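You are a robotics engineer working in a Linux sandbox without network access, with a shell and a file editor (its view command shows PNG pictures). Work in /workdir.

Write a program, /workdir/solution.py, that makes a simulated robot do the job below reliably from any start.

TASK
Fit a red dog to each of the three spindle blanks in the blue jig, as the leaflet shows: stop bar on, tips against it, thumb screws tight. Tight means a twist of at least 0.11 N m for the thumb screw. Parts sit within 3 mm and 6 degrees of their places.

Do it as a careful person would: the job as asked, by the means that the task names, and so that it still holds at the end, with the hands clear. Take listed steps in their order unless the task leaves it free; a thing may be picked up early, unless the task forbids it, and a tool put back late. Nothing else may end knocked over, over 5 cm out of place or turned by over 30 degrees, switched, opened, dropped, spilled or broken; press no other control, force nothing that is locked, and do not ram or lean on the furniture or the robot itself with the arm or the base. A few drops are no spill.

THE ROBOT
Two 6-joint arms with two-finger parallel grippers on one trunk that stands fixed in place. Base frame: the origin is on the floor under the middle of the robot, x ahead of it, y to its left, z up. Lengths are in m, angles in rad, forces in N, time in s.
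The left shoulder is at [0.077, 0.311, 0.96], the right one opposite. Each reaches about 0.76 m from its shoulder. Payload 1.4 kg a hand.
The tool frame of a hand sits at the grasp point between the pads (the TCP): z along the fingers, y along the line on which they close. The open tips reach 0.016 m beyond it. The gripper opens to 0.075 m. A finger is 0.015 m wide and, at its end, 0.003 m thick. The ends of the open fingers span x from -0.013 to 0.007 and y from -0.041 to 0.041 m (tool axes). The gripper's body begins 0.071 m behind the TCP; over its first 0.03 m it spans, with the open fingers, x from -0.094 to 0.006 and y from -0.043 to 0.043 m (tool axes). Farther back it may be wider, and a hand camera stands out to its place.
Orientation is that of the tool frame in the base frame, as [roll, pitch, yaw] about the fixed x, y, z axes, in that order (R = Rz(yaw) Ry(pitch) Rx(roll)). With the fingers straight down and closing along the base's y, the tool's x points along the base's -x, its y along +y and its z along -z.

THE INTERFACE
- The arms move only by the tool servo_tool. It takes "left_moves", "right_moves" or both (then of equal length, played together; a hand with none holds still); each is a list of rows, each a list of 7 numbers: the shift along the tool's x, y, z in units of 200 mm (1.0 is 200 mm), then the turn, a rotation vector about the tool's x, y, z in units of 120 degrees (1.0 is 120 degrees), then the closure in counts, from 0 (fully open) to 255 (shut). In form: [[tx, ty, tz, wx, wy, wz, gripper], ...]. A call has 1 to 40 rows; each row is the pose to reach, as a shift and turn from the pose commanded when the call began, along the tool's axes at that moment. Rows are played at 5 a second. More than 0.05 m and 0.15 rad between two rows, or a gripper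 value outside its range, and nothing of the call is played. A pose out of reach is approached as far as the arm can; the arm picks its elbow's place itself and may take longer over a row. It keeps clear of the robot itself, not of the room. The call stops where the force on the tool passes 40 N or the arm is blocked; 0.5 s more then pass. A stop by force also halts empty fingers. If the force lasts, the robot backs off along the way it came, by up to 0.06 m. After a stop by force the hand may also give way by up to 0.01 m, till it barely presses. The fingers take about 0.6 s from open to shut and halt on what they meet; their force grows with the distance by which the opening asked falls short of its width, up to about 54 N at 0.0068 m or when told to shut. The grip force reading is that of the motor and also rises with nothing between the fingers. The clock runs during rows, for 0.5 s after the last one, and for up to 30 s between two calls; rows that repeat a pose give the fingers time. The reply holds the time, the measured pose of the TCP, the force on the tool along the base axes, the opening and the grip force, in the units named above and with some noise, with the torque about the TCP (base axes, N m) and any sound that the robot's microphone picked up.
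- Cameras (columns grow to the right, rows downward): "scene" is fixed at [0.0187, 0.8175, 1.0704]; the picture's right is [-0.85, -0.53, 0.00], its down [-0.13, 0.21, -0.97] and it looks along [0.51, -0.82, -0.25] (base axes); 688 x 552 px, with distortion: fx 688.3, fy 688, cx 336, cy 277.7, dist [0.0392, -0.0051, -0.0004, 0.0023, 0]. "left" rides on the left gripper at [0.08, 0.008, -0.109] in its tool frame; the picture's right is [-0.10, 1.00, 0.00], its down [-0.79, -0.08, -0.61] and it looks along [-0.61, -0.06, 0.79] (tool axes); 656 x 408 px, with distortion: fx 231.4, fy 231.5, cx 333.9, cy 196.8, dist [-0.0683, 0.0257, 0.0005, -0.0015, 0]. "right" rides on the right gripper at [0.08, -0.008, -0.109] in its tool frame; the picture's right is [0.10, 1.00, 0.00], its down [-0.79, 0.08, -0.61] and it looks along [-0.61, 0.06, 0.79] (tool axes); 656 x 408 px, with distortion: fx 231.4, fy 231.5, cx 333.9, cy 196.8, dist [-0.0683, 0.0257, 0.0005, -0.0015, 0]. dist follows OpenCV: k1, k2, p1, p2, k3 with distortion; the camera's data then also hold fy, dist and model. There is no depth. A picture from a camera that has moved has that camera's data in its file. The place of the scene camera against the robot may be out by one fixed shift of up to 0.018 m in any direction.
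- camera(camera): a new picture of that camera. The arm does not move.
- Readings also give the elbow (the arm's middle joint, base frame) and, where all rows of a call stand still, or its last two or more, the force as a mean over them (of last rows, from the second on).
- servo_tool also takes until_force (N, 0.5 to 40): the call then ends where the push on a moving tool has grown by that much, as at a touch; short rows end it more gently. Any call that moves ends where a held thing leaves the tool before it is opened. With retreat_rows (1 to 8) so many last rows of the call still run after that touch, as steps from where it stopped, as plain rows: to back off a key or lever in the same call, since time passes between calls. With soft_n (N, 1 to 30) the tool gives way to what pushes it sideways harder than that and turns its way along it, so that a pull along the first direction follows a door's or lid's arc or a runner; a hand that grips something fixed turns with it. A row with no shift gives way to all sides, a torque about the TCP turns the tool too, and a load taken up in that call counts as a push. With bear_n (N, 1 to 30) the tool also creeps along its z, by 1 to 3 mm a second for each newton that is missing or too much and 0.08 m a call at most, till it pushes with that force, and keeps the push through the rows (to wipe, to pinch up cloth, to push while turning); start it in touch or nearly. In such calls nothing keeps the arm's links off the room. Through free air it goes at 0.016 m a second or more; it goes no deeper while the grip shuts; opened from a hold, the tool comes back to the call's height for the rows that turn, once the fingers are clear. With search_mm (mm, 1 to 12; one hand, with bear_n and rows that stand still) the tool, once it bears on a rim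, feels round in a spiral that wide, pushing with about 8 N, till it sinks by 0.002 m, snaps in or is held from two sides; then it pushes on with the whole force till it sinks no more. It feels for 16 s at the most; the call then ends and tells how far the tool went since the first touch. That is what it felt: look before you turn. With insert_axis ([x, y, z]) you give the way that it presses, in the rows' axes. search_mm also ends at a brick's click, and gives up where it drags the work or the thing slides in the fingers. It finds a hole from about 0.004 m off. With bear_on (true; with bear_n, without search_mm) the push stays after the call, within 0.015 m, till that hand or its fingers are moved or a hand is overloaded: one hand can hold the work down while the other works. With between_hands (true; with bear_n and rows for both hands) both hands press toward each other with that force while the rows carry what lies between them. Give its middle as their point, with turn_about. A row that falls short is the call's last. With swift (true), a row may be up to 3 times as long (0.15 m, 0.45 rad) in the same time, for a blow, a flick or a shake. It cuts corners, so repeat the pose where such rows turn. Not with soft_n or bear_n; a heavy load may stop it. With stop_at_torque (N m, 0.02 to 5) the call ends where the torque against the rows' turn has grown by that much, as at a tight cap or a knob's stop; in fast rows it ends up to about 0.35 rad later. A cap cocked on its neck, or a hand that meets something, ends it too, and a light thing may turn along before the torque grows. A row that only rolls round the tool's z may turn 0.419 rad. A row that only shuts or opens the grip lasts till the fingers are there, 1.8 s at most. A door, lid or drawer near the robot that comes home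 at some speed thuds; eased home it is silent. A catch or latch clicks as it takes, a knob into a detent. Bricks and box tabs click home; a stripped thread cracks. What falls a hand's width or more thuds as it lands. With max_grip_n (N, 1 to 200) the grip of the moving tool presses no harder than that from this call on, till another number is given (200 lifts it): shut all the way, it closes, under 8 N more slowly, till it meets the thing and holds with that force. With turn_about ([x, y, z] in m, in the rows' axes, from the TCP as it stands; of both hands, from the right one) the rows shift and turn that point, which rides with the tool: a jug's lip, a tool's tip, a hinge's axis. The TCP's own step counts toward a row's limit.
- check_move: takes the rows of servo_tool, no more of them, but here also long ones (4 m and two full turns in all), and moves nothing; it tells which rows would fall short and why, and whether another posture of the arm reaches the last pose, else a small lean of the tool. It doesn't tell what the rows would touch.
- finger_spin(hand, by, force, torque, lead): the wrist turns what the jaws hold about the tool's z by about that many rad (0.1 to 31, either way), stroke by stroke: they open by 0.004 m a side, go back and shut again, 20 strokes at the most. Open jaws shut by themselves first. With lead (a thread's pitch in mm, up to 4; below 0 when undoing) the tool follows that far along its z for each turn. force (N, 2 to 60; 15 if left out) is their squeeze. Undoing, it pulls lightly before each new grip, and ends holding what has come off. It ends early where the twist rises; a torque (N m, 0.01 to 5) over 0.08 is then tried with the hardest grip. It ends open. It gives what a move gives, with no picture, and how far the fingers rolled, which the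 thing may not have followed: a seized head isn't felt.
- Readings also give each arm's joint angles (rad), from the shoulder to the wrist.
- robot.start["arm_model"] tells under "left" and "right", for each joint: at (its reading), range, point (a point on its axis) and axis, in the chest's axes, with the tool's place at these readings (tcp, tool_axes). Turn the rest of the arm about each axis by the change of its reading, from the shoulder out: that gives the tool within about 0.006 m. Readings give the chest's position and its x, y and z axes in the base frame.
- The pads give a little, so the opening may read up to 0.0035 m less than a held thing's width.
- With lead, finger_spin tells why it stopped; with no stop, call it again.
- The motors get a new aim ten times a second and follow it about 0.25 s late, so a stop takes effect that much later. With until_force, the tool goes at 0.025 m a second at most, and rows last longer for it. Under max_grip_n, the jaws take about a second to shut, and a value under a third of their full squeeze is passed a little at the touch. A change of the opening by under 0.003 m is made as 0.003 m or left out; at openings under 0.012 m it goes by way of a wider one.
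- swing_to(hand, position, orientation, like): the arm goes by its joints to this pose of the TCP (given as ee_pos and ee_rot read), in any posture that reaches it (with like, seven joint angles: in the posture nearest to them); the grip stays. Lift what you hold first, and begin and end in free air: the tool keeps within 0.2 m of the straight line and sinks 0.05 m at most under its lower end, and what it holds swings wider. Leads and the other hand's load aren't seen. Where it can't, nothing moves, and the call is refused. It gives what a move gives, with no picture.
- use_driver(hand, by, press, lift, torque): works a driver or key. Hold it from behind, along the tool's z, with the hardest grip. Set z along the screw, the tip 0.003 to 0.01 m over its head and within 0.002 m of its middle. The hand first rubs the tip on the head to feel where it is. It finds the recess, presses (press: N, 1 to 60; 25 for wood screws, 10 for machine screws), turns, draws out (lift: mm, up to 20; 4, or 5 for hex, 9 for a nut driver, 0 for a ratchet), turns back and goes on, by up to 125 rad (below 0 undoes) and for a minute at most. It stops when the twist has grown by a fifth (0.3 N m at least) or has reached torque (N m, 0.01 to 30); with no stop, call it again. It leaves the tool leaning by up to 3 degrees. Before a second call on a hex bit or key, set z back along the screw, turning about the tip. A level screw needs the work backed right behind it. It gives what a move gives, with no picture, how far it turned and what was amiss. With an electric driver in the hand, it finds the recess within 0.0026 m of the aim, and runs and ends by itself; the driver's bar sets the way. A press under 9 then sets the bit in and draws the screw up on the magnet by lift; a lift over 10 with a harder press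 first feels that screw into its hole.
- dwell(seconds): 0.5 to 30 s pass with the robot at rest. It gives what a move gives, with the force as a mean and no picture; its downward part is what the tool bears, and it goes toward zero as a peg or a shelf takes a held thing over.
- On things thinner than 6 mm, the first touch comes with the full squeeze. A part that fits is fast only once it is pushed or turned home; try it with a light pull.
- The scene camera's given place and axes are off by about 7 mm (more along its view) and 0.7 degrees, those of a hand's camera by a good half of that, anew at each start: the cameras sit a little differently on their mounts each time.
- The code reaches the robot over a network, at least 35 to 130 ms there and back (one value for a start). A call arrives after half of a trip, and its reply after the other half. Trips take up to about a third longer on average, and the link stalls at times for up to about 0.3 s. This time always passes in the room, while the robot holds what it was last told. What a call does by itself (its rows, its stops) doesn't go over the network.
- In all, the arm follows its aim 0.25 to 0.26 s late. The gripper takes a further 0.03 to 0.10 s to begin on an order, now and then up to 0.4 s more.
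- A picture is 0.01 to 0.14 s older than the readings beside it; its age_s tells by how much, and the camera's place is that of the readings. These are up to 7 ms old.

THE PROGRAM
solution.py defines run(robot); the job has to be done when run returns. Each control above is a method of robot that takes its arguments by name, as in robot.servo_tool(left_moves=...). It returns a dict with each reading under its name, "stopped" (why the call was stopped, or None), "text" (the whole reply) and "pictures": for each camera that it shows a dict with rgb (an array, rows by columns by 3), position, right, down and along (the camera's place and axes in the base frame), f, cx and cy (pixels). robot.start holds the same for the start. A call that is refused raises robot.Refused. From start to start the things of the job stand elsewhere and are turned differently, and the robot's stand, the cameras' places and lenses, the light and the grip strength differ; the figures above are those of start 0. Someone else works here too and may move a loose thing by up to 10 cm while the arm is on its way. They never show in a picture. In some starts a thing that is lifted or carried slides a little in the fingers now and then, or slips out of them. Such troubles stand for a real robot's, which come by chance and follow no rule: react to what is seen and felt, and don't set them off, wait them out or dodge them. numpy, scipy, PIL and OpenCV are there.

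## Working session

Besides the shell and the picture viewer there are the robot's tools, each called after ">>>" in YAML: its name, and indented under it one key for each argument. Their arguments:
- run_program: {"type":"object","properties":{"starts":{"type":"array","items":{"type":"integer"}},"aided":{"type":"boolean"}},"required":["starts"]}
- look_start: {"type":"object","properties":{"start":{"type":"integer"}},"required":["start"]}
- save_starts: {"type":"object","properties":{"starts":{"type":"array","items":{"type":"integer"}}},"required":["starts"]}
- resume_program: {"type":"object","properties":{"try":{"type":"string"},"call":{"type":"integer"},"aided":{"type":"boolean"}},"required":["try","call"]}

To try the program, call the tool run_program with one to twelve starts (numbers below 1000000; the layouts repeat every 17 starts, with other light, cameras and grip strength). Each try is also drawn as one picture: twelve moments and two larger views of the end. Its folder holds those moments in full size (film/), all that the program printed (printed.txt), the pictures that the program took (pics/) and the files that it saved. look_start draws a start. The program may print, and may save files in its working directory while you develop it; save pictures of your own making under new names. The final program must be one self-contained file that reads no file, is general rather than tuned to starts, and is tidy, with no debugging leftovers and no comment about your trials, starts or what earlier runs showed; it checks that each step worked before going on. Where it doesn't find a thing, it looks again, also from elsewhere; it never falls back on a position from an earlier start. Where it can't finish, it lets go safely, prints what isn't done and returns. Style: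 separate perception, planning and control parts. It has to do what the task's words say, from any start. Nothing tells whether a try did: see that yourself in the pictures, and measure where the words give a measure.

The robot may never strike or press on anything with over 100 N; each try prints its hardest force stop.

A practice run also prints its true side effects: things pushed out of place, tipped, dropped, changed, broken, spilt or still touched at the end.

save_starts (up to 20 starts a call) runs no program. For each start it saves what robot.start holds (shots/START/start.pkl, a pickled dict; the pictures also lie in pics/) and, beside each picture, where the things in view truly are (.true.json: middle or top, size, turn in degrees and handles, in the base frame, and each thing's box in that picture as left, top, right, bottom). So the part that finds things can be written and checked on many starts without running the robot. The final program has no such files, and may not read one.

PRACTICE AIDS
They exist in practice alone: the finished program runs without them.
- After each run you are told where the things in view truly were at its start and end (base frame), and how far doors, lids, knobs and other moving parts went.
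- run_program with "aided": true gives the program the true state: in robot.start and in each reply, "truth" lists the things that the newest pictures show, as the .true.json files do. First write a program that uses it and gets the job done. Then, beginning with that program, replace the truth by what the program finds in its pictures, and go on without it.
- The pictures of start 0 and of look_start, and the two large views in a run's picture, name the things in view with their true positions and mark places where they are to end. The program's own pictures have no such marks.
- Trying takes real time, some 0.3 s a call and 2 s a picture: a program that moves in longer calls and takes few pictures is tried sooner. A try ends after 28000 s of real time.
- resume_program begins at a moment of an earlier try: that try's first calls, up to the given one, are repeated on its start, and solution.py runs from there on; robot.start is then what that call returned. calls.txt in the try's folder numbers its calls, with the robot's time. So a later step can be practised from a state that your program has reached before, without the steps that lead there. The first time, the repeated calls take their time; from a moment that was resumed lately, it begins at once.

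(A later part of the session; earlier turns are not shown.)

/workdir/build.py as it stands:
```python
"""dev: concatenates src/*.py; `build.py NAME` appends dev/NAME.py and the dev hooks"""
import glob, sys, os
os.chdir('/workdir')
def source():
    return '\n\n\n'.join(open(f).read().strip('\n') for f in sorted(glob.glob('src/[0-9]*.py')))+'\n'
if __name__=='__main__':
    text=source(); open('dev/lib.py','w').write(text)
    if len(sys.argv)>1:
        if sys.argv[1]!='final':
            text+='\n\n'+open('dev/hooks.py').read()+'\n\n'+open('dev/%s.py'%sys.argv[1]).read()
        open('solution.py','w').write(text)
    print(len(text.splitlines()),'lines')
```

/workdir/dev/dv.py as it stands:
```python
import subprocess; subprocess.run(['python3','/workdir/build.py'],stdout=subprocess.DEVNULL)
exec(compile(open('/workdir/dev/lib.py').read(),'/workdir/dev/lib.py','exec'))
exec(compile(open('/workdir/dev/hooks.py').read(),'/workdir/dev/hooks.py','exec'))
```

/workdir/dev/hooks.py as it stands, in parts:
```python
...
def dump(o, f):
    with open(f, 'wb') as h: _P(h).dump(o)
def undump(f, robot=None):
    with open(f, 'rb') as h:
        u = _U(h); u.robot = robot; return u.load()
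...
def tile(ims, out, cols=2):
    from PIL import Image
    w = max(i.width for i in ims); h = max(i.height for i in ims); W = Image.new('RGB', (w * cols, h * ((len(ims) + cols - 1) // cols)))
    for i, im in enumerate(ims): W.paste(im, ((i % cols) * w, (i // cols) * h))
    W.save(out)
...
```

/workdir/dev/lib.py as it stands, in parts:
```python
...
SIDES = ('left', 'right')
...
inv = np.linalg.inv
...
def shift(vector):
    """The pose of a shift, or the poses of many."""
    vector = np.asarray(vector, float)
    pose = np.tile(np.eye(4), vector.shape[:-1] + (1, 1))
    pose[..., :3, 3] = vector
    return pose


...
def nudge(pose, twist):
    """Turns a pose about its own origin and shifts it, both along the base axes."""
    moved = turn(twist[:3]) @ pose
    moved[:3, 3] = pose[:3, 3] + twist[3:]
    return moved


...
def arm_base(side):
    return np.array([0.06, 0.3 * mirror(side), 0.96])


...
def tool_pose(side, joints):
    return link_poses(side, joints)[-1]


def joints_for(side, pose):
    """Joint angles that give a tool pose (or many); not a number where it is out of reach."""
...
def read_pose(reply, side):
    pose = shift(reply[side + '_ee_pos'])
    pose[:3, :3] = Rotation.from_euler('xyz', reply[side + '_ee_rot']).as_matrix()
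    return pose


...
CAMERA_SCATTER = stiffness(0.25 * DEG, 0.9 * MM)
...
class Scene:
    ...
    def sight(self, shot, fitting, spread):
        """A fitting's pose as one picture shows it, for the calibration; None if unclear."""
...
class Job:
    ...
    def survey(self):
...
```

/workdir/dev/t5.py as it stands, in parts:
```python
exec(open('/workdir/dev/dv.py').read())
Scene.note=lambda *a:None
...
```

>>> run_program:
  starts: [1,4,5,7,8,10,12,14,15,16]
  aided: true

```text
start 1: the program ran to its end; ended at 114 s after 64 calls; force stops 0; side effects: none; picture: runs/009_start1/film.png
truly, at the start (base frame, m): stop bar middle [0.644, 0.175, 0.761], turned -17.0 degrees; carrier dog middle [0.595, 0.253, 0.784], turned -107.0 degrees; spindle blank middle [0.485, -0.311, 0.77], turned 165.0 degrees; carrier dog middle [0.577, 0.195, 0.784], turned -107.0 degrees; spindle blank middle [0.534, -0.31, 0.77], turned 92.0 degrees; carrier dog middle [0.56, 0.138, 0.784], turned -107.0 degrees; spindle blank middle [0.584, -0.308, 0.77], turned 18.0 degrees; thumb screw middle [0.389, 0.202, 0.751], turned -142.0 degrees; thumb screw middle [0.422, 0.155, 0.751], turned -96.0 degrees; thumb screw middle [0.474, 0.193, 0.758], turned 72.0 degrees; blank board middle [0.534, -0.31, 0.755], turned -88.0 degrees; dog board middle [0.577, 0.195, 0.763], turned -107.0 degrees
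truly, at the end (base frame, m): stop bar middle [0.644, 0.175, 0.761], turned -17.0 degrees; carrier dog middle [0.595, 0.253, 0.784], turned -107.0 degrees; spindle blank middle [0.485, -0.311, 0.77], turned 165.0 degrees; carrier dog middle [0.577, 0.195, 0.784], turned -107.0 degrees; spindle blank middle [0.534, -0.31, 0.77], turned 92.0 degrees; carrier dog middle [0.56, 0.138, 0.784], turned -107.0 degrees; spindle blank middle [0.584, -0.308, 0.77], turned 18.0 degrees; thumb screw middle [0.389, 0.202, 0.751], turned -142.0 degrees; thumb screw middle [0.422, 0.155, 0.751], turned -96.0 degrees; thumb screw middle [0.474, 0.193, 0.758], turned 72.0 degrees; blank board middle [0.534, -0.31, 0.755], turned -88.0 degrees
jig [540.3 -20.8 740. ] rpy [ 0.  0. -1.]
dog board [581.  185.7 740. ] rpy [   0.     0.  -107.7]
blank board [ 529.2 -252.5  740. ] rpy [0.  0.  0.2]
left [ 0.84  0.16 -0.51 -0.35  0.35  1.36] rot [-0.07 -0.39 -0.17] mm [2.5  0.98 1.36] 15
right [-1.47  0.09 -0.04  1.59 -0.46 -0.16] rot [-0.05  0.07  0.18] mm [ 2.62  0.3  -1.18] 13
time 114.0 222.61987805366516 26.589878252

start 4: the program ran to its end; ended at 111 s after 64 calls; force stops 0; side effects: none; picture: runs/009_start4/film.png
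truly, at the start (base frame, m): stop bar middle [0.65, 0.127, 0.761], turned 54.0 degrees; carrier dog middle [0.555, 0.176, 0.784], turned -89.0 degrees; spindle blank middle [0.451, -0.354, 0.77], turned 165.0 degrees; carrier dog middle [0.557, 0.116, 0.784], turned -89.0 degrees; spindle blank middle [0.501, -0.352, 0.77], turned 91.0 degrees; carrier dog middle [0.558, 0.057, 0.784], turned -89.0 degrees; spindle blank middle [0.551, -0.351, 0.77], turned 18.0 degrees; thumb screw middle [0.449, 0.158, 0.753], turned -127.0 degrees; thumb screw middle [0.386, 0.112, 0.751], turned -94.0 degrees; thumb screw middle [0.435, 0.046, 0.751], turned -143.0 degrees; blank board middle [0.501, -0.352, 0.755], turned -89.0 degrees; dog board middle [0.557, 0.116, 0.763], turned -89.0 degrees
truly, at the end (base frame, m): stop bar middle [0.65, 0.127, 0.761], turned 54.0 degrees; carrier dog middle [0.555, 0.176, 0.784], turned -89.0 degrees; spindle blank middle [0.451, -0.354, 0.77], turned 165.0 degrees; carrier dog middle [0.557, 0.116, 0.784], turned -89.0 degrees; spindle blank middle [0.501, -0.352, 0.77], turned 91.0 degrees; carrier dog middle [0.558, 0.057, 0.784], turned -89.0 degrees; spindle blank middle [0.551, -0.351, 0.77], turned 18.0 degrees; thumb screw middle [0.449, 0.158, 0.753], turned -127.0 degrees; thumb screw middle [0.386, 0.112, 0.751], turned -94.0 degrees; thumb screw middle [0.435, 0.046, 0.751], turned -143.0 degrees; blank board middle [0.501, -0.352, 0.755], turned -89.0 degrees; scrapbox middle [-0.13, 0.51, 0.757], turned 0.0 degrees
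jig [532.8 -71.3 740. ] rpy [ 0.   0.  -1.1]
dog board [553.1 107.7 740. ] rpy [  0.    0.  -89.6]
blank board [ 76.4 300.3 740. ] rpy [ 0.   0.  -0.5]
left [ 1.15  1.07 -1.74  1.96  0.95 -1.08] rot [ 0.02 -0.16 -0.17] mm [0.76 1.64 2.45] 14
right [-0.73  0.26 -0.19  3.29  0.62 -3.51] rot [ 0.31 -0.03 -0.34] mm [ 0.38  4.85 -1.29] 17
time 111.2 227.53870391845703 26.625315707

start 5: the program ran to its end; ended at 118 s after 64 calls; force stops 0; side effects: none; picture: runs/009_start5/film.png
truly, at the start (base frame, m): stop bar middle [0.603, 0.409, 0.761], turned 136.0 degrees; carrier dog middle [0.504, 0.426, 0.784], turned -84.0 degrees; spindle blank middle [0.491, -0.168, 0.77], turned 168.0 degrees; carrier dog middle [0.51, 0.366, 0.784], turned -84.0 degrees; spindle blank middle [0.541, -0.165, 0.77], turned 94.0 degrees; carrier dog middle [0.516, 0.306, 0.784], turned -84.0 degrees; spindle blank middle [0.591, -0.161, 0.77], turned 21.0 degrees; thumb screw middle [0.324, 0.468, 0.751], turned 157.0 degrees; thumb screw middle [0.403, 0.38, 0.753], turned -124.0 degrees; thumb screw middle [0.485, 0.204, 0.751], turned -44.0 degrees; dog board middle [0.51, 0.366, 0.763], turned -84.0 degrees; blank board middle [0.541, -0.165, 0.755], turned -86.0 degrees
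truly, at the end (base frame, m): stop bar middle [0.603, 0.409, 0.761], turned 136.0 degrees; carrier dog middle [0.504, 0.426, 0.784], turned -84.0 degrees; spindle blank middle [0.491, -0.168, 0.77], turned 168.0 degrees; carrier dog middle [0.51, 0.366, 0.784], turned -84.0 degrees; spindle blank middle [0.541, -0.165, 0.77], turned 94.0 degrees; carrier dog middle [0.516, 0.306, 0.784], turned -84.0 degrees; spindle blank middle [0.591, -0.161, 0.77], turned 21.0 degrees; thumb screw middle [0.324, 0.468, 0.751], turned 157.0 degrees; thumb screw middle [0.403, 0.38, 0.753], turned -124.0 degrees; thumb screw middle [0.485, 0.204, 0.751], turned -44.0 degrees; dog board middle [0.51, 0.366, 0.763], turned -84.0 degrees
jig [553.  118.1 740. ] rpy [ 0.   0.  -2.3]
dog board [532.1 346.8 740. ] rpy [  0.    0.  -86.4]
blank board [ 542.5 -185.   740. ] rpy [  0.   0. -88.]
left [ 1.55  0.78 -2.01 -2.17 -0.24  4.84] rot [-0.24  0.1  -0.43] mm [0.44 0.71 1.78] 22
right [-2.69  0.05  0.15  1.02 -0.1  -0.48] rot [-0.47 -0.32 -0.29] mm [ 6.85  2.26 -3.71] 22
time 118.0 242.6705629825592 33.133435193

start 7: the program ran to its end; ended at 120 s after 64 calls; force stops 0; side effects: none; picture: runs/009_start7/film.png
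truly, at the start (base frame, m): stop bar middle [0.705, 0.263, 0.751], turned 179.0 degrees; carrier dog middle [0.515, 0.311, 0.784], turned -81.0 degrees; spindle blank middle [0.528, -0.232, 0.77], turned 145.0 degrees; carrier dog middle [0.525, 0.252, 0.784], turned -81.0 degrees; spindle blank middle [0.575, -0.248, 0.77], turned 71.0 degrees; carrier dog middle [0.534, 0.192, 0.784], turned -81.0 degrees; spindle blank middle [0.623, -0.265, 0.77], turned -3.0 degrees; thumb screw middle [0.388, 0.303, 0.757], turned -177.0 degrees; thumb screw middle [0.481, 0.289, 0.758], turned 80.0 degrees; thumb screw middle [0.434, 0.118, 0.751], turned -116.0 degrees; dog board middle [0.525, 0.252, 0.763], turned -81.0 degrees
truly, at the end (base frame, m): stop bar middle [0.705, 0.263, 0.751], turned 179.0 degrees; carrier dog middle [0.515, 0.311, 0.784], turned -81.0 degrees; spindle blank middle [0.528, -0.232, 0.77], turned 145.0 degrees; carrier dog middle [0.525, 0.252, 0.784], turned -81.0 degrees; spindle blank middle [0.575, -0.248, 0.77], turned 71.0 degrees; carrier dog middle [0.534, 0.192, 0.784], turned -81.0 degrees; spindle blank middle [0.623, -0.265, 0.77], turned -3.0 degrees; thumb screw middle [0.388, 0.303, 0.757], turned -177.0 degrees; thumb screw middle [0.481, 0.289, 0.758], turned 80.0 degrees; thumb screw middle [0.434, 0.118, 0.751], turned -116.0 degrees; dog board middle [0.525, 0.252, 0.763], turned -81.0 degrees
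jig [543.   52.1 740. ] rpy [0.  0.  1.7]
dog board [520.9 265.5 740. ] rpy [  0.    0.  -79.1]
blank board [ 590.  -230.2  740. ] rpy [ 0.   0.  72.9]
left [-1.86  0.5  -0.9   2.39  0.24  1.31] rot [-0.3  -0.4   0.15] mm [  3.02  -1.65 -10.65] 17
right [ 1.62  0.22 -0.95 -2.16  0.08 -2.5 ] rot [-0.05  0.17 -0.11] mm [ 3.38 -4.49 -3.95] 21
time 120.3 239.5208089351654 31.191195137

start 8: the program ran to its end; ended at 118 s after 64 calls; force stops 0; side effects: none; picture: runs/009_start8/film.png
truly, at the start (base frame, m): stop bar middle [0.684, 0.22, 0.76], turned -104.0 degrees; carrier dog middle [0.572, 0.251, 0.784], turned -91.0 degrees; spindle blank middle [0.384, -0.269, 0.77], turned 140.0 degrees; carrier dog middle [0.571, 0.191, 0.784], turned -91.0 degrees; spindle blank middle [0.43, -0.29, 0.77], turned 66.0 degrees; carrier dog middle [0.571, 0.131, 0.784], turned -91.0 degrees; spindle blank middle [0.475, -0.31, 0.77], turned -7.0 degrees; thumb screw middle [0.424, 0.266, 0.751], turned -179.0 degrees; thumb screw middle [0.446, 0.229, 0.751], turned 152.0 degrees; thumb screw middle [0.498, 0.095, 0.758], turned 1.0 degrees; blank board middle [0.43, -0.29, 0.755], turned -114.0 degrees; dog board middle [0.571, 0.191, 0.763], turned -91.0 degrees
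truly, at the end (base frame, m): stop bar middle [0.684, 0.22, 0.76], turned -104.0 degrees; carrier dog middle [0.572, 0.251, 0.784], turned -91.0 degrees; spindle blank middle [0.384, -0.269, 0.77], turned 140.0 degrees; carrier dog middle [0.571, 0.191, 0.784], turned -91.0 degrees; spindle blank middle [0.43, -0.29, 0.77], turned 66.0 degrees; carrier dog middle [0.571, 0.131, 0.784], turned -91.0 degrees; spindle blank middle [0.475, -0.31, 0.77], turned -7.0 degrees; thumb screw middle [0.424, 0.266, 0.751], turned -179.0 degrees; thumb screw middle [0.446, 0.229, 0.751], turned 152.0 degrees; thumb screw middle [0.498, 0.095, 0.758], turned 1.0 degrees; blank board middle [0.43, -0.29, 0.755], turned -114.0 degrees
jig [544.2 -25.3 740. ] rpy [ 0.   0.  -1.7]
dog board [581.9 177.5 740. ] rpy [  0.    0.  -92.4]
blank board [ 425.4 -300.5  740. ] rpy [   0.     0.  -115.5]
left [ 2.34  0.64 -1.47 -1.53  2.42 -0.63] rot [ 0.09 -0.47 -0.22] mm [0.85 4.08 0.87] 16
right [-2.03  0.35 -0.45  1.64 -0.8  -2.08] rot [ 0.4  -0.47  0.16] mm [-2.62 -0.15  3.89] 20
time 117.9 228.60317420959473 29.49498832

start 10: the program ran to its end; ended at 118 s after 64 calls; force stops 0; side effects: none; picture: runs/009_start10/film.png
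truly, at the start (base frame, m): stop bar middle [0.687, 0.291, 0.76], turned -48.0 degrees; carrier dog middle [0.576, 0.326, 0.784], turned -96.0 degrees; spindle blank middle [0.514, -0.235, 0.77], turned 151.0 degrees; carrier dog middle [0.57, 0.266, 0.784], turned -96.0 degrees; spindle blank middle [0.563, -0.245, 0.77], turned 78.0 degrees; carrier dog middle [0.564, 0.207, 0.784], turned -96.0 degrees; spindle blank middle [0.612, -0.256, 0.77], turned 4.0 degrees; thumb screw middle [0.548, 0.341, 0.758], turned 31.0 degrees; thumb screw middle [0.41, 0.196, 0.751], turned -172.0 degrees; thumb screw middle [0.477, 0.183, 0.758], turned -10.0 degrees; blank board middle [0.563, -0.245, 0.755], turned -102.0 degrees; dog board middle [0.57, 0.266, 0.763], turned -96.0 degrees
truly, at the end (base frame, m): stop bar middle [0.687, 0.291, 0.76], turned -48.0 degrees; carrier dog middle [0.576, 0.326, 0.784], turned -96.0 degrees; spindle blank middle [0.514, -0.235, 0.77], turned 151.0 degrees; carrier dog middle [0.57, 0.266, 0.784], turned -96.0 degrees; spindle blank middle [0.563, -0.245, 0.77], turned 78.0 degrees; carrier dog middle [0.564, 0.207, 0.784], turned -96.0 degrees; spindle blank middle [0.612, -0.256, 0.77], turned 4.0 degrees; thumb screw middle [0.548, 0.341, 0.758], turned 31.0 degrees; thumb screw middle [0.41, 0.196, 0.751], turned -172.0 degrees; thumb screw middle [0.477, 0.183, 0.758], turned -10.0 degrees; dog board middle [0.57, 0.266, 0.763], turned -96.0 degrees; blank board middle [0.563, -0.245, 0.755], turned -102.0 degrees
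jig [532.2  43.3 740. ] rpy [0.  0.  0.8]
dog board [558.4 272.4 740. ] rpy [  0.    0.  -95.1]
blank board [ 551.6 -244.5  740. ] rpy [  0.    0.  -11.7]
left [-0.41  0.33 -0.36  3.7   1.05 -0.53] rot [ 0.2   0.07 -0.12] mm [1.   0.76 1.91] 16
right [ 0.63 -0.04  0.12  1.39  0.48  1.06] rot [0.34 0.23 0.03] mm [ 1.58  1.69 -1.34] 15
time 117.5 219.623441696167 25.504345452

start 12: the program ran to its end; ended at 123 s after 64 calls; force stops 0; side effects: none; picture: runs/009_start12/film.png
truly, at the start (base frame, m): stop bar middle [0.658, 0.179, 0.761], turned 49.0 degrees; carrier dog middle [0.55, 0.235, 0.784], turned -90.0 degrees; spindle blank middle [0.444, -0.319, 0.77], turned 176.0 degrees; carrier dog middle [0.55, 0.175, 0.784], turned -90.0 degrees; spindle blank middle [0.493, -0.309, 0.77], turned 102.0 degrees; carrier dog middle [0.55, 0.115, 0.784], turned -90.0 degrees; spindle blank middle [0.542, -0.298, 0.77], turned 28.0 degrees; thumb screw middle [0.462, 0.308, 0.751], turned -12.0 degrees; thumb screw middle [0.406, 0.212, 0.751], turned -170.0 degrees; thumb screw middle [0.427, 0.134, 0.751], turned 114.0 degrees; blank board middle [0.493, -0.309, 0.755], turned -78.0 degrees; dog board middle [0.55, 0.175, 0.763], turned -90.0 degrees
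truly, at the end (base frame, m): stop bar middle [0.658, 0.179, 0.761], turned 49.0 degrees; carrier dog middle [0.55, 0.235, 0.784], turned -90.0 degrees; spindle blank middle [0.444, -0.319, 0.77], turned 176.0 degrees; carrier dog middle [0.55, 0.175, 0.784], turned -90.0 degrees; spindle blank middle [0.493, -0.309, 0.77], turned 102.0 degrees; carrier dog middle [0.55, 0.115, 0.784], turned -90.0 degrees; spindle blank middle [0.542, -0.298, 0.77], turned 28.0 degrees; thumb screw middle [0.462, 0.308, 0.751], turned -12.0 degrees; thumb screw middle [0.406, 0.212, 0.751], turned -170.0 degrees; thumb screw middle [0.427, 0.134, 0.751], turned 114.0 degrees; blank board middle [0.493, -0.309, 0.755], turned -78.0 degrees
jig [535.8 -17.3 740. ] rpy [ 0.   0.  -0.7]
dog board [547.6 170.4 740. ] rpy [  0.    0.  -90.6]
blank board [ 485. -314.  740.] rpy [  0.   0. -79.]
left [-0.14  1.11 -1.62  2.26 -0.8   0.11] rot [-0.21  0.08  0.11] mm [-1.77 -4.12 -0.82] 18
right [-1.15  0.07  0.24  2.13 -0.33  1.42] rot [-0.1  -0.27 -0.42] mm [-4.25  1.34  1.8 ] 20
time 122.5 230.7361044883728 31.616944079

start 14: the program ran to its end; ended at 121 s after 64 calls; force stops 0; side effects: none; picture: runs/009_start14/film.png
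truly, at the start (base frame, m): stop bar middle [0.619, 0.215, 0.761], turned 6.0 degrees; carrier dog middle [0.543, 0.268, 0.784], turned -84.0 degrees; spindle blank middle [0.505, -0.274, 0.77], turned 155.0 degrees; carrier dog middle [0.549, 0.208, 0.784], turned -84.0 degrees; spindle blank middle [0.554, -0.282, 0.77], turned 81.0 degrees; carrier dog middle [0.555, 0.149, 0.784], turned -84.0 degrees; spindle blank middle [0.603, -0.29, 0.77], turned 7.0 degrees; thumb screw middle [0.44, 0.227, 0.754], turned 116.0 degrees; thumb screw middle [0.382, 0.179, 0.751], turned -150.0 degrees; thumb screw middle [0.43, 0.02, 0.757], turned -166.0 degrees; dog board middle [0.549, 0.208, 0.763], turned -84.0 degrees; blank board middle [0.554, -0.282, 0.755], turned -99.0 degrees
truly, at the end (base frame, m): stop bar middle [0.619, 0.215, 0.761], turned 6.0 degrees; carrier dog middle [0.543, 0.268, 0.784], turned -84.0 degrees; spindle blank middle [0.505, -0.274, 0.77], turned 155.0 degrees; carrier dog middle [0.549, 0.208, 0.784], turned -84.0 degrees; spindle blank middle [0.554, -0.282, 0.77], turned 81.0 degrees; carrier dog middle [0.555, 0.149, 0.784], turned -84.0 degrees; spindle blank middle [0.603, -0.29, 0.77], turned 7.0 degrees; thumb screw middle [0.44, 0.227, 0.754], turned 116.0 degrees; thumb screw middle [0.382, 0.179, 0.751], turned -150.0 degrees; thumb screw middle [0.43, 0.02, 0.757], turned -166.0 degrees; blank board middle [0.554, -0.282, 0.755], turned -99.0 degrees; dog board middle [0.549, 0.208, 0.763], turned -84.0 degrees
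jig [539.9 -22.9 740. ] rpy [ 0.   0.  -1.4]
dog board [554.6 198.1 740. ] rpy [  0.    0.  -85.6]
blank board [ 547.8 -294.6  740. ] rpy [   0.     0.  -100.3]
left [ 1.12  0.43 -1.21 -0.29 -0.06 -3.4 ] rot [-0.12 -0.09 -0.23] mm [ 0.41 -2.07  5.68] 17
right [-1.85  0.64 -0.74  2.51 -0.8  -2.76] rot [ 0.25  0.27 -0.2 ] mm [ 0.24  1.38 -2.98] 20
time 121.4 246.4359791278839 29.340408002

start 15: the program ran to its end; ended at 119 s after 64 calls; force stops 0; side effects: none; picture: runs/009_start15/film.png
truly, at the start (base frame, m): stop bar middle [0.612, 0.279, 0.76], turned -73.0 degrees; carrier dog middle [0.498, 0.275, 0.784], turned -76.0 degrees; spindle blank middle [0.528, -0.292, 0.77], turned 143.0 degrees; carrier dog middle [0.512, 0.216, 0.784], turned -76.0 degrees; spindle blank middle [0.575, -0.31, 0.77], turned 70.0 degrees; carrier dog middle [0.527, 0.158, 0.784], turned -76.0 degrees; spindle blank middle [0.622, -0.327, 0.77], turned -4.0 degrees; thumb screw middle [0.381, 0.278, 0.754], turned -173.0 degrees; thumb screw middle [0.373, 0.144, 0.751], turned 21.0 degrees; thumb screw middle [0.527, 0.09, 0.751], turned -125.0 degrees; dog board middle [0.512, 0.216, 0.763], turned -76.0 degrees
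truly, at the end (base frame, m): stop bar middle [0.612, 0.279, 0.76], turned -73.0 degrees; carrier dog middle [0.498, 0.275, 0.784], turned -76.0 degrees; spindle blank middle [0.528, -0.292, 0.77], turned 143.0 degrees; carrier dog middle [0.512, 0.216, 0.784], turned -76.0 degrees; spindle blank middle [0.575, -0.31, 0.77], turned 70.0 degrees; carrier dog middle [0.527, 0.158, 0.784], turned -76.0 degrees; spindle blank middle [0.622, -0.327, 0.77], turned -4.0 degrees; thumb screw middle [0.381, 0.278, 0.754], turned -173.0 degrees; thumb screw middle [0.373, 0.144, 0.751], turned 21.0 degrees; thumb screw middle [0.527, 0.09, 0.751], turned -125.0 degrees; dog board middle [0.512, 0.216, 0.763], turned -76.0 degrees; blank board middle [0.575, -0.31, 0.755], turned -110.0 degrees
jig [539.9 -20.2 740. ] rpy [ 0.   0.  -0.6]
dog board [514.5 208.6 740. ] rpy [  0.    0.  -76.7]
blank board [ 572. -319.  740.] rpy [   0.     0.  -110.9]
left [-0.03  0.49 -0.83  0.45 -1.27  2.33] rot [-0.31  0.43  0.15] mm [ 2.62  1.79 -4.66] 16
right [-0.65  0.45 -0.55  1.79  0.75 -4.66] rot [ 0.18 -0.22  0.06] mm [5.02 0.53 2.14] 21
time 118.8 233.30644702911377 28.258529691

start 16: the program ran to its end; ended at 118 s after 64 calls; force stops 0; side effects: none; picture: runs/009_start16/film.png
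truly, at the start (base frame, m): stop bar middle [0.542, 0.265, 0.748], turned 35.0 degrees; carrier dog middle [0.376, 0.274, 0.784], turned -58.0 degrees; spindle blank middle [0.444, -0.21, 0.77], turned 164.0 degrees; carrier dog middle [0.407, 0.223, 0.784], turned -58.0 degrees; spindle blank middle [0.494, -0.21, 0.77], turned 90.0 degrees; carrier dog middle [0.439, 0.172, 0.784], turned -58.0 degrees; spindle blank middle [0.544, -0.21, 0.77], turned 16.0 degrees; thumb screw middle [0.264, 0.221, 0.751], turned 150.0 degrees; thumb screw middle [0.38, 0.197, 0.761], turned 17.0 degrees; thumb screw middle [0.348, 0.049, 0.751], turned 67.0 degrees; blank board middle [0.494, -0.21, 0.755], turned -90.0 degrees; dog board middle [0.407, 0.223, 0.763], turned -58.0 degrees
truly, at the end (base frame, m): stop bar middle [0.542, 0.265, 0.748], turned 35.0 degrees; carrier dog middle [0.376, 0.274, 0.784], turned -58.0 degrees; spindle blank middle [0.444, -0.21, 0.77], turned 164.0 degrees; carrier dog middle [0.407, 0.223, 0.784], turned -58.0 degrees; spindle blank middle [0.494, -0.21, 0.77], turned 90.0 degrees; carrier dog middle [0.439, 0.172, 0.784], turned -58.0 degrees; spindle blank middle [0.544, -0.21, 0.77], turned 16.0 degrees; thumb screw middle [0.264, 0.221, 0.751], turned 150.0 degrees; thumb screw middle [0.38, 0.197, 0.761], turned 17.0 degrees; thumb screw middle [0.348, 0.049, 0.751], turned 67.0 degrees; dog board middle [0.407, 0.223, 0.763], turned -58.0 degrees; blank board middle [0.494, -0.21, 0.755], turned -90.0 degrees
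jig [539.7  28.  740. ] rpy [ 0.   0.  -0.9]
dog board [409.5 215.2 740. ] rpy [  0.   0. -59.]
blank board [ 489.3 -218.8  740. ] rpy [  0.    0.  -90.9]
left [ 0.13  0.66 -1.24  0.87 -1.28  3.75] rot [ 0.27  0.18 -0.08] mm [-6.13 -0.92  7.13] 15
right [-1.27 -0.24  0.3   1.64  0.18 -1.05] rot [-0.02 -0.1  -0.39] mm [-7.38 -5.1   5.06] 22
time 117.7 234.67203402519226 28.250674005
```

```bash
free -m
```

```text
               total        used        free      shared  buff/cache   available
Mem:            3984         336        3287          13         584        3648
Swap:              0           0           0
```

```bash
cd /workdir/dev && cat > t6.py <<'E'
exec(open('/workdir/dev/dv.py').read())
import glob
D=[]
for f in sorted(glob.glob('/workdir/runs/009_*/survey.pkl')):
    job,S,log=undump(f); d=[]
    tr={t['name']:t for s in S for t in (s.truth or [])}
    for side,a in job.arms.items():
        c=a.calibration
        for q,m,seen,w in c.sightings:
            if m.kind!='blank board':
                sh=[s for s in S if s.joints is q or np.allclose(s.joints,q)][0]
                # last commanded lag
                n=[l for l in log if l[1]!='camera' and np.abs(joints_for(side,read_pose(l[3],side))-q).max()<0.004]
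                k=log.index(n[0]); prev=[l for l in log[:k] if l[1]!='camera'][-1]
                d.append((side,q,m.kind,seen,w,np.sign(q-joints_for(side,read_pose(prev[3],side)))))
    D.append((f.split('/')[-2],d,{s:(a.calibration.finger_mount,a.calibration.mount_weight) for s,a in job.arms.items()},{t.kind:t.pose for t in job.scene.things},tr))
pickle.dump(D,open('/tmp/sight.pkl','wb'))
E
python3 t6.py; cat > t7.py <<'E'
exec(open('/workdir/dev/dv.py').read())
D=pickle.load(open('/tmp/sight.pkl','rb'))
def logs(A,B): return np.c_[Rotation.from_matrix(B[:,:3,:3]@A[:,:3,:3].transpose(0,2,1)).as_rotvec(),B[:,:3,3]-A[:,:3,3]]
G=dict(off=(12,.05),mount=(12,None),marks=(6,.1),trunk=(6,[.03,.03,1e-6,1e-6,1e-6,.01]),base=(12,[.01,.01,.01,.003,.003,.003]*2),sag=(4,.05),back=(6,.005),gain=(12,.01))
def model(x,d,mounts,marks):
    out=[]
    for i,side in enumerate(SIDES):
        e=[r for r in d if r[0]==side]; q=np.array([r[1] for r in e]); dq=np.tile(x['off'][6*i:6*i+6],(len(q),1))
        a=q[:,1]; b=a+q[:,2]-np.pi/2; c=b+q[:,3]-np.pi/2
        dq[:,1]+=x['sag'][0]*np.sin(a)+x['sag'][1]*np.cos(b); dq[:,2]+=x['sag'][2]*np.cos(b); dq[:,3]+=x['sag'][3]*np.sin(c)
        dq+=x['back']*np.array([r[5] for r in e])+x['gain'][6*i:6*i+6]*(q-[0,.8,1.2,1.2,1.57,0])
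        B=shift(arm_base(side)); C=shift([0,0,.96])
        V=nudge(C,x['trunk'])@inv(C)@nudge(B,x['base'][6*i:6*i+6])@inv(B)@tool_pose(side,q+dq)@nudge(mounts[side][0],x['mount'][6*i:6*i+6])
        M={k:nudge(marks[k],np.r_[0,0,v[0],v[1],v[2],0]) for k,v in zip(('jig','dog board'),x['marks'].reshape(2,3))}
        out.append(logs(np.array([M[r[2]]@inv(r[3]) for r in e]),V))
    return np.concatenate(out)
for use in (['trunk'],['base'],['sag'],['trunk','sag'],['trunk','back'],['trunk','gain'],['trunk','base','sag','back','gain']):
    tot=[];P=[]
    for name,d,mounts,marks,tr in D:
        keys=['off','mount','marks']+use; sd=np.concatenate([np.broadcast_to(G[k][1] or [.005]*3+[.001]*3+[.005]*3+[.001]*3,G[k][0]) for k in keys])
        def un(y):
            x={k:np.zeros(G[k][0]) for k in G}; o=0
            for k in keys: x[k]=(y*sd)[o:o+G[k][0]]; o+=G[k][0]
            return x
        W=np.array([np.linalg.cholesky(inv(inv(r[4])+inv(CAMERA_SCATTER))).T for s in SIDES for r in d if r[0]==s])
        f=lambda y:np.einsum('nij,nj->ni',W,model(un(y),d,mounts,marks))
        s=least_squares(lambda y:np.r_[f(y).ravel(),y],np.zeros(len(sd)),loss='soft_l1',f_scale=2,max_nfev=10); x=un(s.x)
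        tot.append(np.sqrt(np.median(f(s.x)**2,0))/.675); P.append(np.concatenate([np.degrees(x[k][:2]) if k=='trunk' else np.degrees(x[k]) for k in use if k not in('base','gain')]+[x['trunk'][5:]*1000,np.degrees(x['mount'][[1,7]])]))
    print(use,np.mean(tot,0)); print(np.array(P) if len(use)<3 and use[-1] in('trunk','sag','back') else np.array(P).mean(0))
E
time python3 t7.py
```

```text
Traceback (most recent call last):
  File "/workdir/dev/t6.py", line 14, in <module>
    k=log.index(n[0]); prev=[l for l in log[:k] if l[1]!='camera'][-1]
                ~^^^
IndexError: list index out of range
Traceback (most recent call last):
  File "/workdir/dev/t7.py", line 2, in <module>
    D=pickle.load(open('/tmp/sight.pkl','rb'))
                  ~~~~^^^^^^^^^^^^^^^^^^^^^^^
FileNotFoundError: [Errno 2] No such file or directory: '/tmp/sight.pkl'

real	0m0.738s
user	0m0.861s
sys	0m0.032s
```

```bash
cd /workdir && ls -la . src dev && wc -l src/*.py && cat build.py && cat src/00_head.py src/10_geometry.py
```

```text
.:
total 112
drwxr-xr-x  8 agent agent  4096 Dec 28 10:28 .
drwxr-xr-x 22 root  root   4096 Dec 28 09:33 ..
-rw-r--r--  1 agent agent   565 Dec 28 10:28 build.py
drwxr-xr-x  3 agent agent  4096 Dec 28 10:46 dev
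-rw-r--r--  1 agent agent   468 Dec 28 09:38 dump_truth.py
drwxr-xr-x  2 agent agent  4096 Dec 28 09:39 pics
drwxr-xr-x 20 agent agent  4096 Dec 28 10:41 runs
drwxr-xr-x 19 agent agent  4096 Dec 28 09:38 shots
-rw-r--r--  1 agent agent 71613 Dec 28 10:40 solution.py
drwxr-xr-x  2 agent agent  4096 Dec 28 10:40 src
drwxr-xr-x  3 agent agent  4096 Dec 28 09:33 start0

dev:
total 71344
drwxr-xr-x 3 agent agent     4096 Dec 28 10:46 .
drwxr-xr-x 8 agent agent     4096 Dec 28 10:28 ..
drwxr-xr-x 2 agent agent     4096 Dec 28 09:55 __pycache__
-rw-r--r-- 1 agent agent 19283615 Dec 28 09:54 blankfit.pkl
-rw-r--r-- 1 agent agent     1076 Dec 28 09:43 cam.py
-rw-r--r-- 1 agent agent 27853833 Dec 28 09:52 dogfit.pkl
-rw-r--r-- 1 agent agent      255 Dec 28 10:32 dv.py
-rw-r--r-- 1 agent agent     2679 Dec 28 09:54 explore.py
-rw-r--r-- 1 agent agent      889 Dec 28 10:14 fingfit.pkl
-rw-r--r-- 1 agent agent     1277 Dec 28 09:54 fitblank.py
-rw-r--r-- 1 agent agent     1440 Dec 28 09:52 fitdog.py
-rw-r--r-- 1 agent agent     2221 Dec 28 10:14 fitfing.py
-rw-r--r-- 1 agent agent     1018 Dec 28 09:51 fitjig.py
-rw-r--r-- 1 agent agent     3256 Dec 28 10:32 hooks.py
-rw-r--r-- 1 agent agent 25710676 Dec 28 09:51 jigfit.pkl
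-rw-r--r-- 1 agent agent     1139 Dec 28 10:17 jigs.pkl
-rw-r--r-- 1 agent agent     1858 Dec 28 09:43 kin.py
-rw-r--r-- 1 agent agent     2042 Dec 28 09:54 kinerr.py
-rw-r--r-- 1 agent agent      839 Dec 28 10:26 kp.py
-rw-r--r-- 1 agent agent    67699 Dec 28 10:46 lib.py
-rw-r--r-- 1 agent agent      239 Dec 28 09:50 load.py
-rw-r--r-- 1 agent agent     7615 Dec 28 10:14 models0.py
-rw-r--r-- 1 agent agent      579 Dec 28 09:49 mont.py
-rw-r--r-- 1 agent agent     1030 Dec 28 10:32 t1.py
-rw-r--r-- 1 agent agent      964 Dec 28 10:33 t2.py
-rw-r--r-- 1 agent agent      238 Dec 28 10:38 t3.py
-rw-r--r-- 1 agent agent      575 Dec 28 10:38 t4.py
-rw-r--r-- 1 agent agent      797 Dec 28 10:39 t5.py
-rw-r--r-- 1 agent agent      973 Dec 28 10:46 t6.py
-rw-r--r-- 1 agent agent     2412 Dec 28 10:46 t7.py
-rw-r--r-- 1 agent agent    10066 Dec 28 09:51 vis0.py
-rw-r--r-- 1 agent agent      654 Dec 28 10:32 x_survey.py
-rw-r--r-- 1 agent agent     1058 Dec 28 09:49 zoom.py

src:
total 96
drwxr-xr-x 2 agent agent  4096 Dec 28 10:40 .
drwxr-xr-x 8 agent agent  4096 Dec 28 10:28 ..
-rw-r--r-- 1 agent agent   830 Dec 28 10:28 00_head.py
-rw-r--r-- 1 agent agent  4652 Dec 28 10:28 10_geometry.py
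-rw-r--r-- 1 agent agent 16168 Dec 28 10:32 20_models.py
-rw-r--r-- 1 agent agent 13878 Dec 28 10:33 30_vision.py
-rw-r--r-- 1 agent agent  4537 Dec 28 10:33 35_calibration.py
-rw-r--r-- 1 agent agent 13060 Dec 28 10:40 40_scene.py
-rw-r--r-- 1 agent agent  6383 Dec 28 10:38 50_paths.py
-rw-r--r-- 1 agent agent  4542 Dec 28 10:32 60_control.py
-rw-r--r-- 1 agent agent  3633 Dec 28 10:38 70_job.py
   27 src/00_head.py
  125 src/10_geometry.py
  365 src/20_models.py
  266 src/30_vision.py
   96 src/35_calibration.py
  249 src/40_scene.py
  125 src/50_paths.py
  104 src/60_control.py
   88 src/70_job.py
 1445 total
"""dev: concatenates src/*.py; `build.py NAME` appends dev/NAME.py and the dev hooks"""
import glob, sys, os
os.chdir('/workdir')
def source():
    return '\n\n\n'.join(open(f).read().strip('\n') for f in sorted(glob.glob('src/[0-9]*.py')))+'\n'
if __name__=='__main__':
    text=source(); open('dev/lib.py','w').write(text)
    if len(sys.argv)>1:
        if sys.argv[1]!='final':
            text+='\n\n'+open('dev/hooks.py').read()+'\n\n'+open('dev/%s.py'%sys.argv[1]).read()
        open('solution.py','w').write(text)
    print(len(text.splitlines()),'lines')
"""Fits three carrier dogs to three spindle blanks in the setting jig.

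Order of work: stop bar, dogs, blanks, thumb screws. The hand cameras locate every
thing by fitting its outline, and the jig serves as the target that calibrates them.
Lengths are in metres and angles in radians, except in the drawings of the things (mm).
A pose is a 4 x 4 matrix in the base frame; a twist is a rotation vector and a shift.
"""
import itertools
from dataclasses import dataclass

import cv2
import numpy as np
from scipy.optimize import least_squares
from scipy.spatial import ConvexHull, cKDTree
from scipy.spatial.transform import Rotation

MM = 0.001
DEG = np.pi / 180
X, Y, Z = np.eye(3)
SIDES = ('left', 'right')
TABLE_TOP = 0.74
inv = np.linalg.inv
norm = np.linalg.norm


class Setback(Exception):
    """A step did not work out."""
# ======================================================================================
# Geometry and kinematics
# ======================================================================================

def unit(v):
    v = np.asarray(v, float)
    return v / (norm(v, axis=-1, keepdims=True) + 1e-12)


def across(axis):
    """Two unit vectors square to an axis and to each other."""
    first = unit(np.cross(axis, np.eye(3)[np.argmin(np.abs(axis))]))
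    return first, np.cross(unit(axis), first)


def shift(vector):
    """The pose of a shift, or the poses of many."""
    vector = np.asarray(vector, float)
    pose = np.tile(np.eye(4), vector.shape[:-1] + (1, 1))
    pose[..., :3, 3] = vector
    return pose


def turn(axis, angle=1.0):
    """The pose of a turn about an axis through the origin, or the poses of many."""
    vector = np.asarray(angle, float)[..., None] * np.asarray(axis, float)
    pose = np.tile(np.eye(4), vector.shape[:-1] + (1, 1))
    matrices = Rotation.from_rotvec(vector.reshape(-1, 3)).as_matrix()
    pose[..., :3, :3] = matrices.reshape(vector.shape[:-1] + (3, 3))
    return pose


def carry(pose, points):
    return np.asarray(points, float) @ pose[:3, :3].T + pose[:3, 3]


def nudge(pose, twist):
    """Turns a pose about its own origin and shifts it, both along the base axes."""
    moved = turn(twist[:3]) @ pose
    moved[:3, 3] = pose[:3, 3] + twist[3:]
    return moved


def twist_between(start, end):
    spin = Rotation.from_matrix(end[:3, :3] @ start[:3, :3].T).as_rotvec()
    return np.r_[spin, end[:3, 3] - start[:3, 3]]


def angle_between(a, b):
    return np.arccos(np.clip(np.sum(unit(a) * unit(b), axis=-1), -1, 1))


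def heading(vector):
    return np.arctan2(vector[..., 1], vector[..., 0])


def grid(*axes):
    return np.stack(np.meshgrid(*axes, indexing='ij'), -1).reshape(-1, len(axes))


FINGERS_DOWN = turn(Y, np.pi)
UPPER_ARM, FOREARM = 0.264, np.hypot(0.245, 0.06)
ELBOW_STRAIGHT = np.pi / 2 - np.arctan2(0.245, 0.06)
WRIST_DROP = 0.074
WRIST_TO_TCP = np.array([-0.044, 0, -0.1663])
JOINT_LOW = np.array([-2.583, -1.535, ELBOW_STRAIGHT, -1.535, 0.035, -2.059])
JOINT_HIGH = np.array([3.019, 2.059, 3.054, 1.535, 3.106, 2.059])


def mirror(side):
    return 1 if side == 'left' else -1


def arm_base(side):
    return np.array([0.06, 0.3 * mirror(side), 0.96])


def link_poses(side, joints):
    """Poses of shoulder, elbow, forearm end, wrist and tool."""
    q, sign = np.moveaxis(np.asarray(joints, float), -1, 0), mirror(side)
    shoulder = shift(arm_base(side)) @ turn(Z, -sign * q[0]) @ shift(0.02 * X) @ turn(Y, q[1])
    elbow = shoulder @ shift(UPPER_ARM * Z) @ turn(Y, q[2] - np.pi / 2)
    forearm = elbow @ shift([0.245, 0, 0.06]) @ turn(Y, q[3] - np.pi / 2)
    wrist = forearm @ shift(-WRIST_DROP * Z) @ turn(X, sign * (q[4] - np.pi / 2))
    tool = wrist @ turn(Z, sign * q[5]) @ shift(WRIST_TO_TCP) @ FINGERS_DOWN
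    return shoulder, elbow, forearm, wrist, tool


def tool_pose(side, joints):
    return link_poses(side, joints)[-1]


def joints_for(side, pose):
    """Joint angles that give a tool pose (or many); not a number where it is out of reach."""
    sign = mirror(side)
    hand = pose @ FINGERS_DOWN
    wrist = hand[..., :3, 3] - hand[..., :3, :3] @ WRIST_TO_TCP - arm_base(side)
    bearing = heading(wrist)
    local = turn(Z, -bearing) @ hand
    swing = np.arcsin(np.clip(-local[..., 1, 2], -1, 1))
    pitch = np.arctan2(local[..., 0, 2], local[..., 2, 2])
    roll = np.arctan2(local[..., 1, 0], local[..., 1, 1])
    out = np.hypot(wrist[..., 0], wrist[..., 1]) - 0.02 + WRIST_DROP * np.sin(pitch)
    up = wrist[..., 2] + WRIST_DROP * np.cos(pitch)
    cosine = (out ** 2 + up ** 2 - UPPER_ARM ** 2 - FOREARM ** 2) / (2 * UPPER_ARM * FOREARM)
    bend = np.arccos(np.where(np.abs(cosine) <= 1, cosine, np.nan))
    lean = np.arctan2(out, up) - np.arctan2(FOREARM * np.sin(bend),
                                            UPPER_ARM + FOREARM * np.cos(bend))
    elbow = bend + ELBOW_STRAIGHT
    return np.stack([-sign * bearing, lean, elbow, pitch - lean - elbow + np.pi,
                     sign * swing + np.pi / 2, sign * roll], -1)


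def joint_room(joints):
    """How far the joints are from their limits and the elbow is from straight."""
    room = np.minimum(joints - JOINT_LOW, JOINT_HIGH - joints)
    room[..., 2] -= 0.2
    return np.nan_to_num(room.min(-1), nan=-1.0)


def jacobian(side, joints):
    """The tool's twist per radian of each joint."""
    here = tool_pose(side, joints)
    moved = tool_pose(side, joints + 1e-5 * np.eye(6))
    return np.array([twist_between(here, pose) for pose in moved]).T / 1e-5
```

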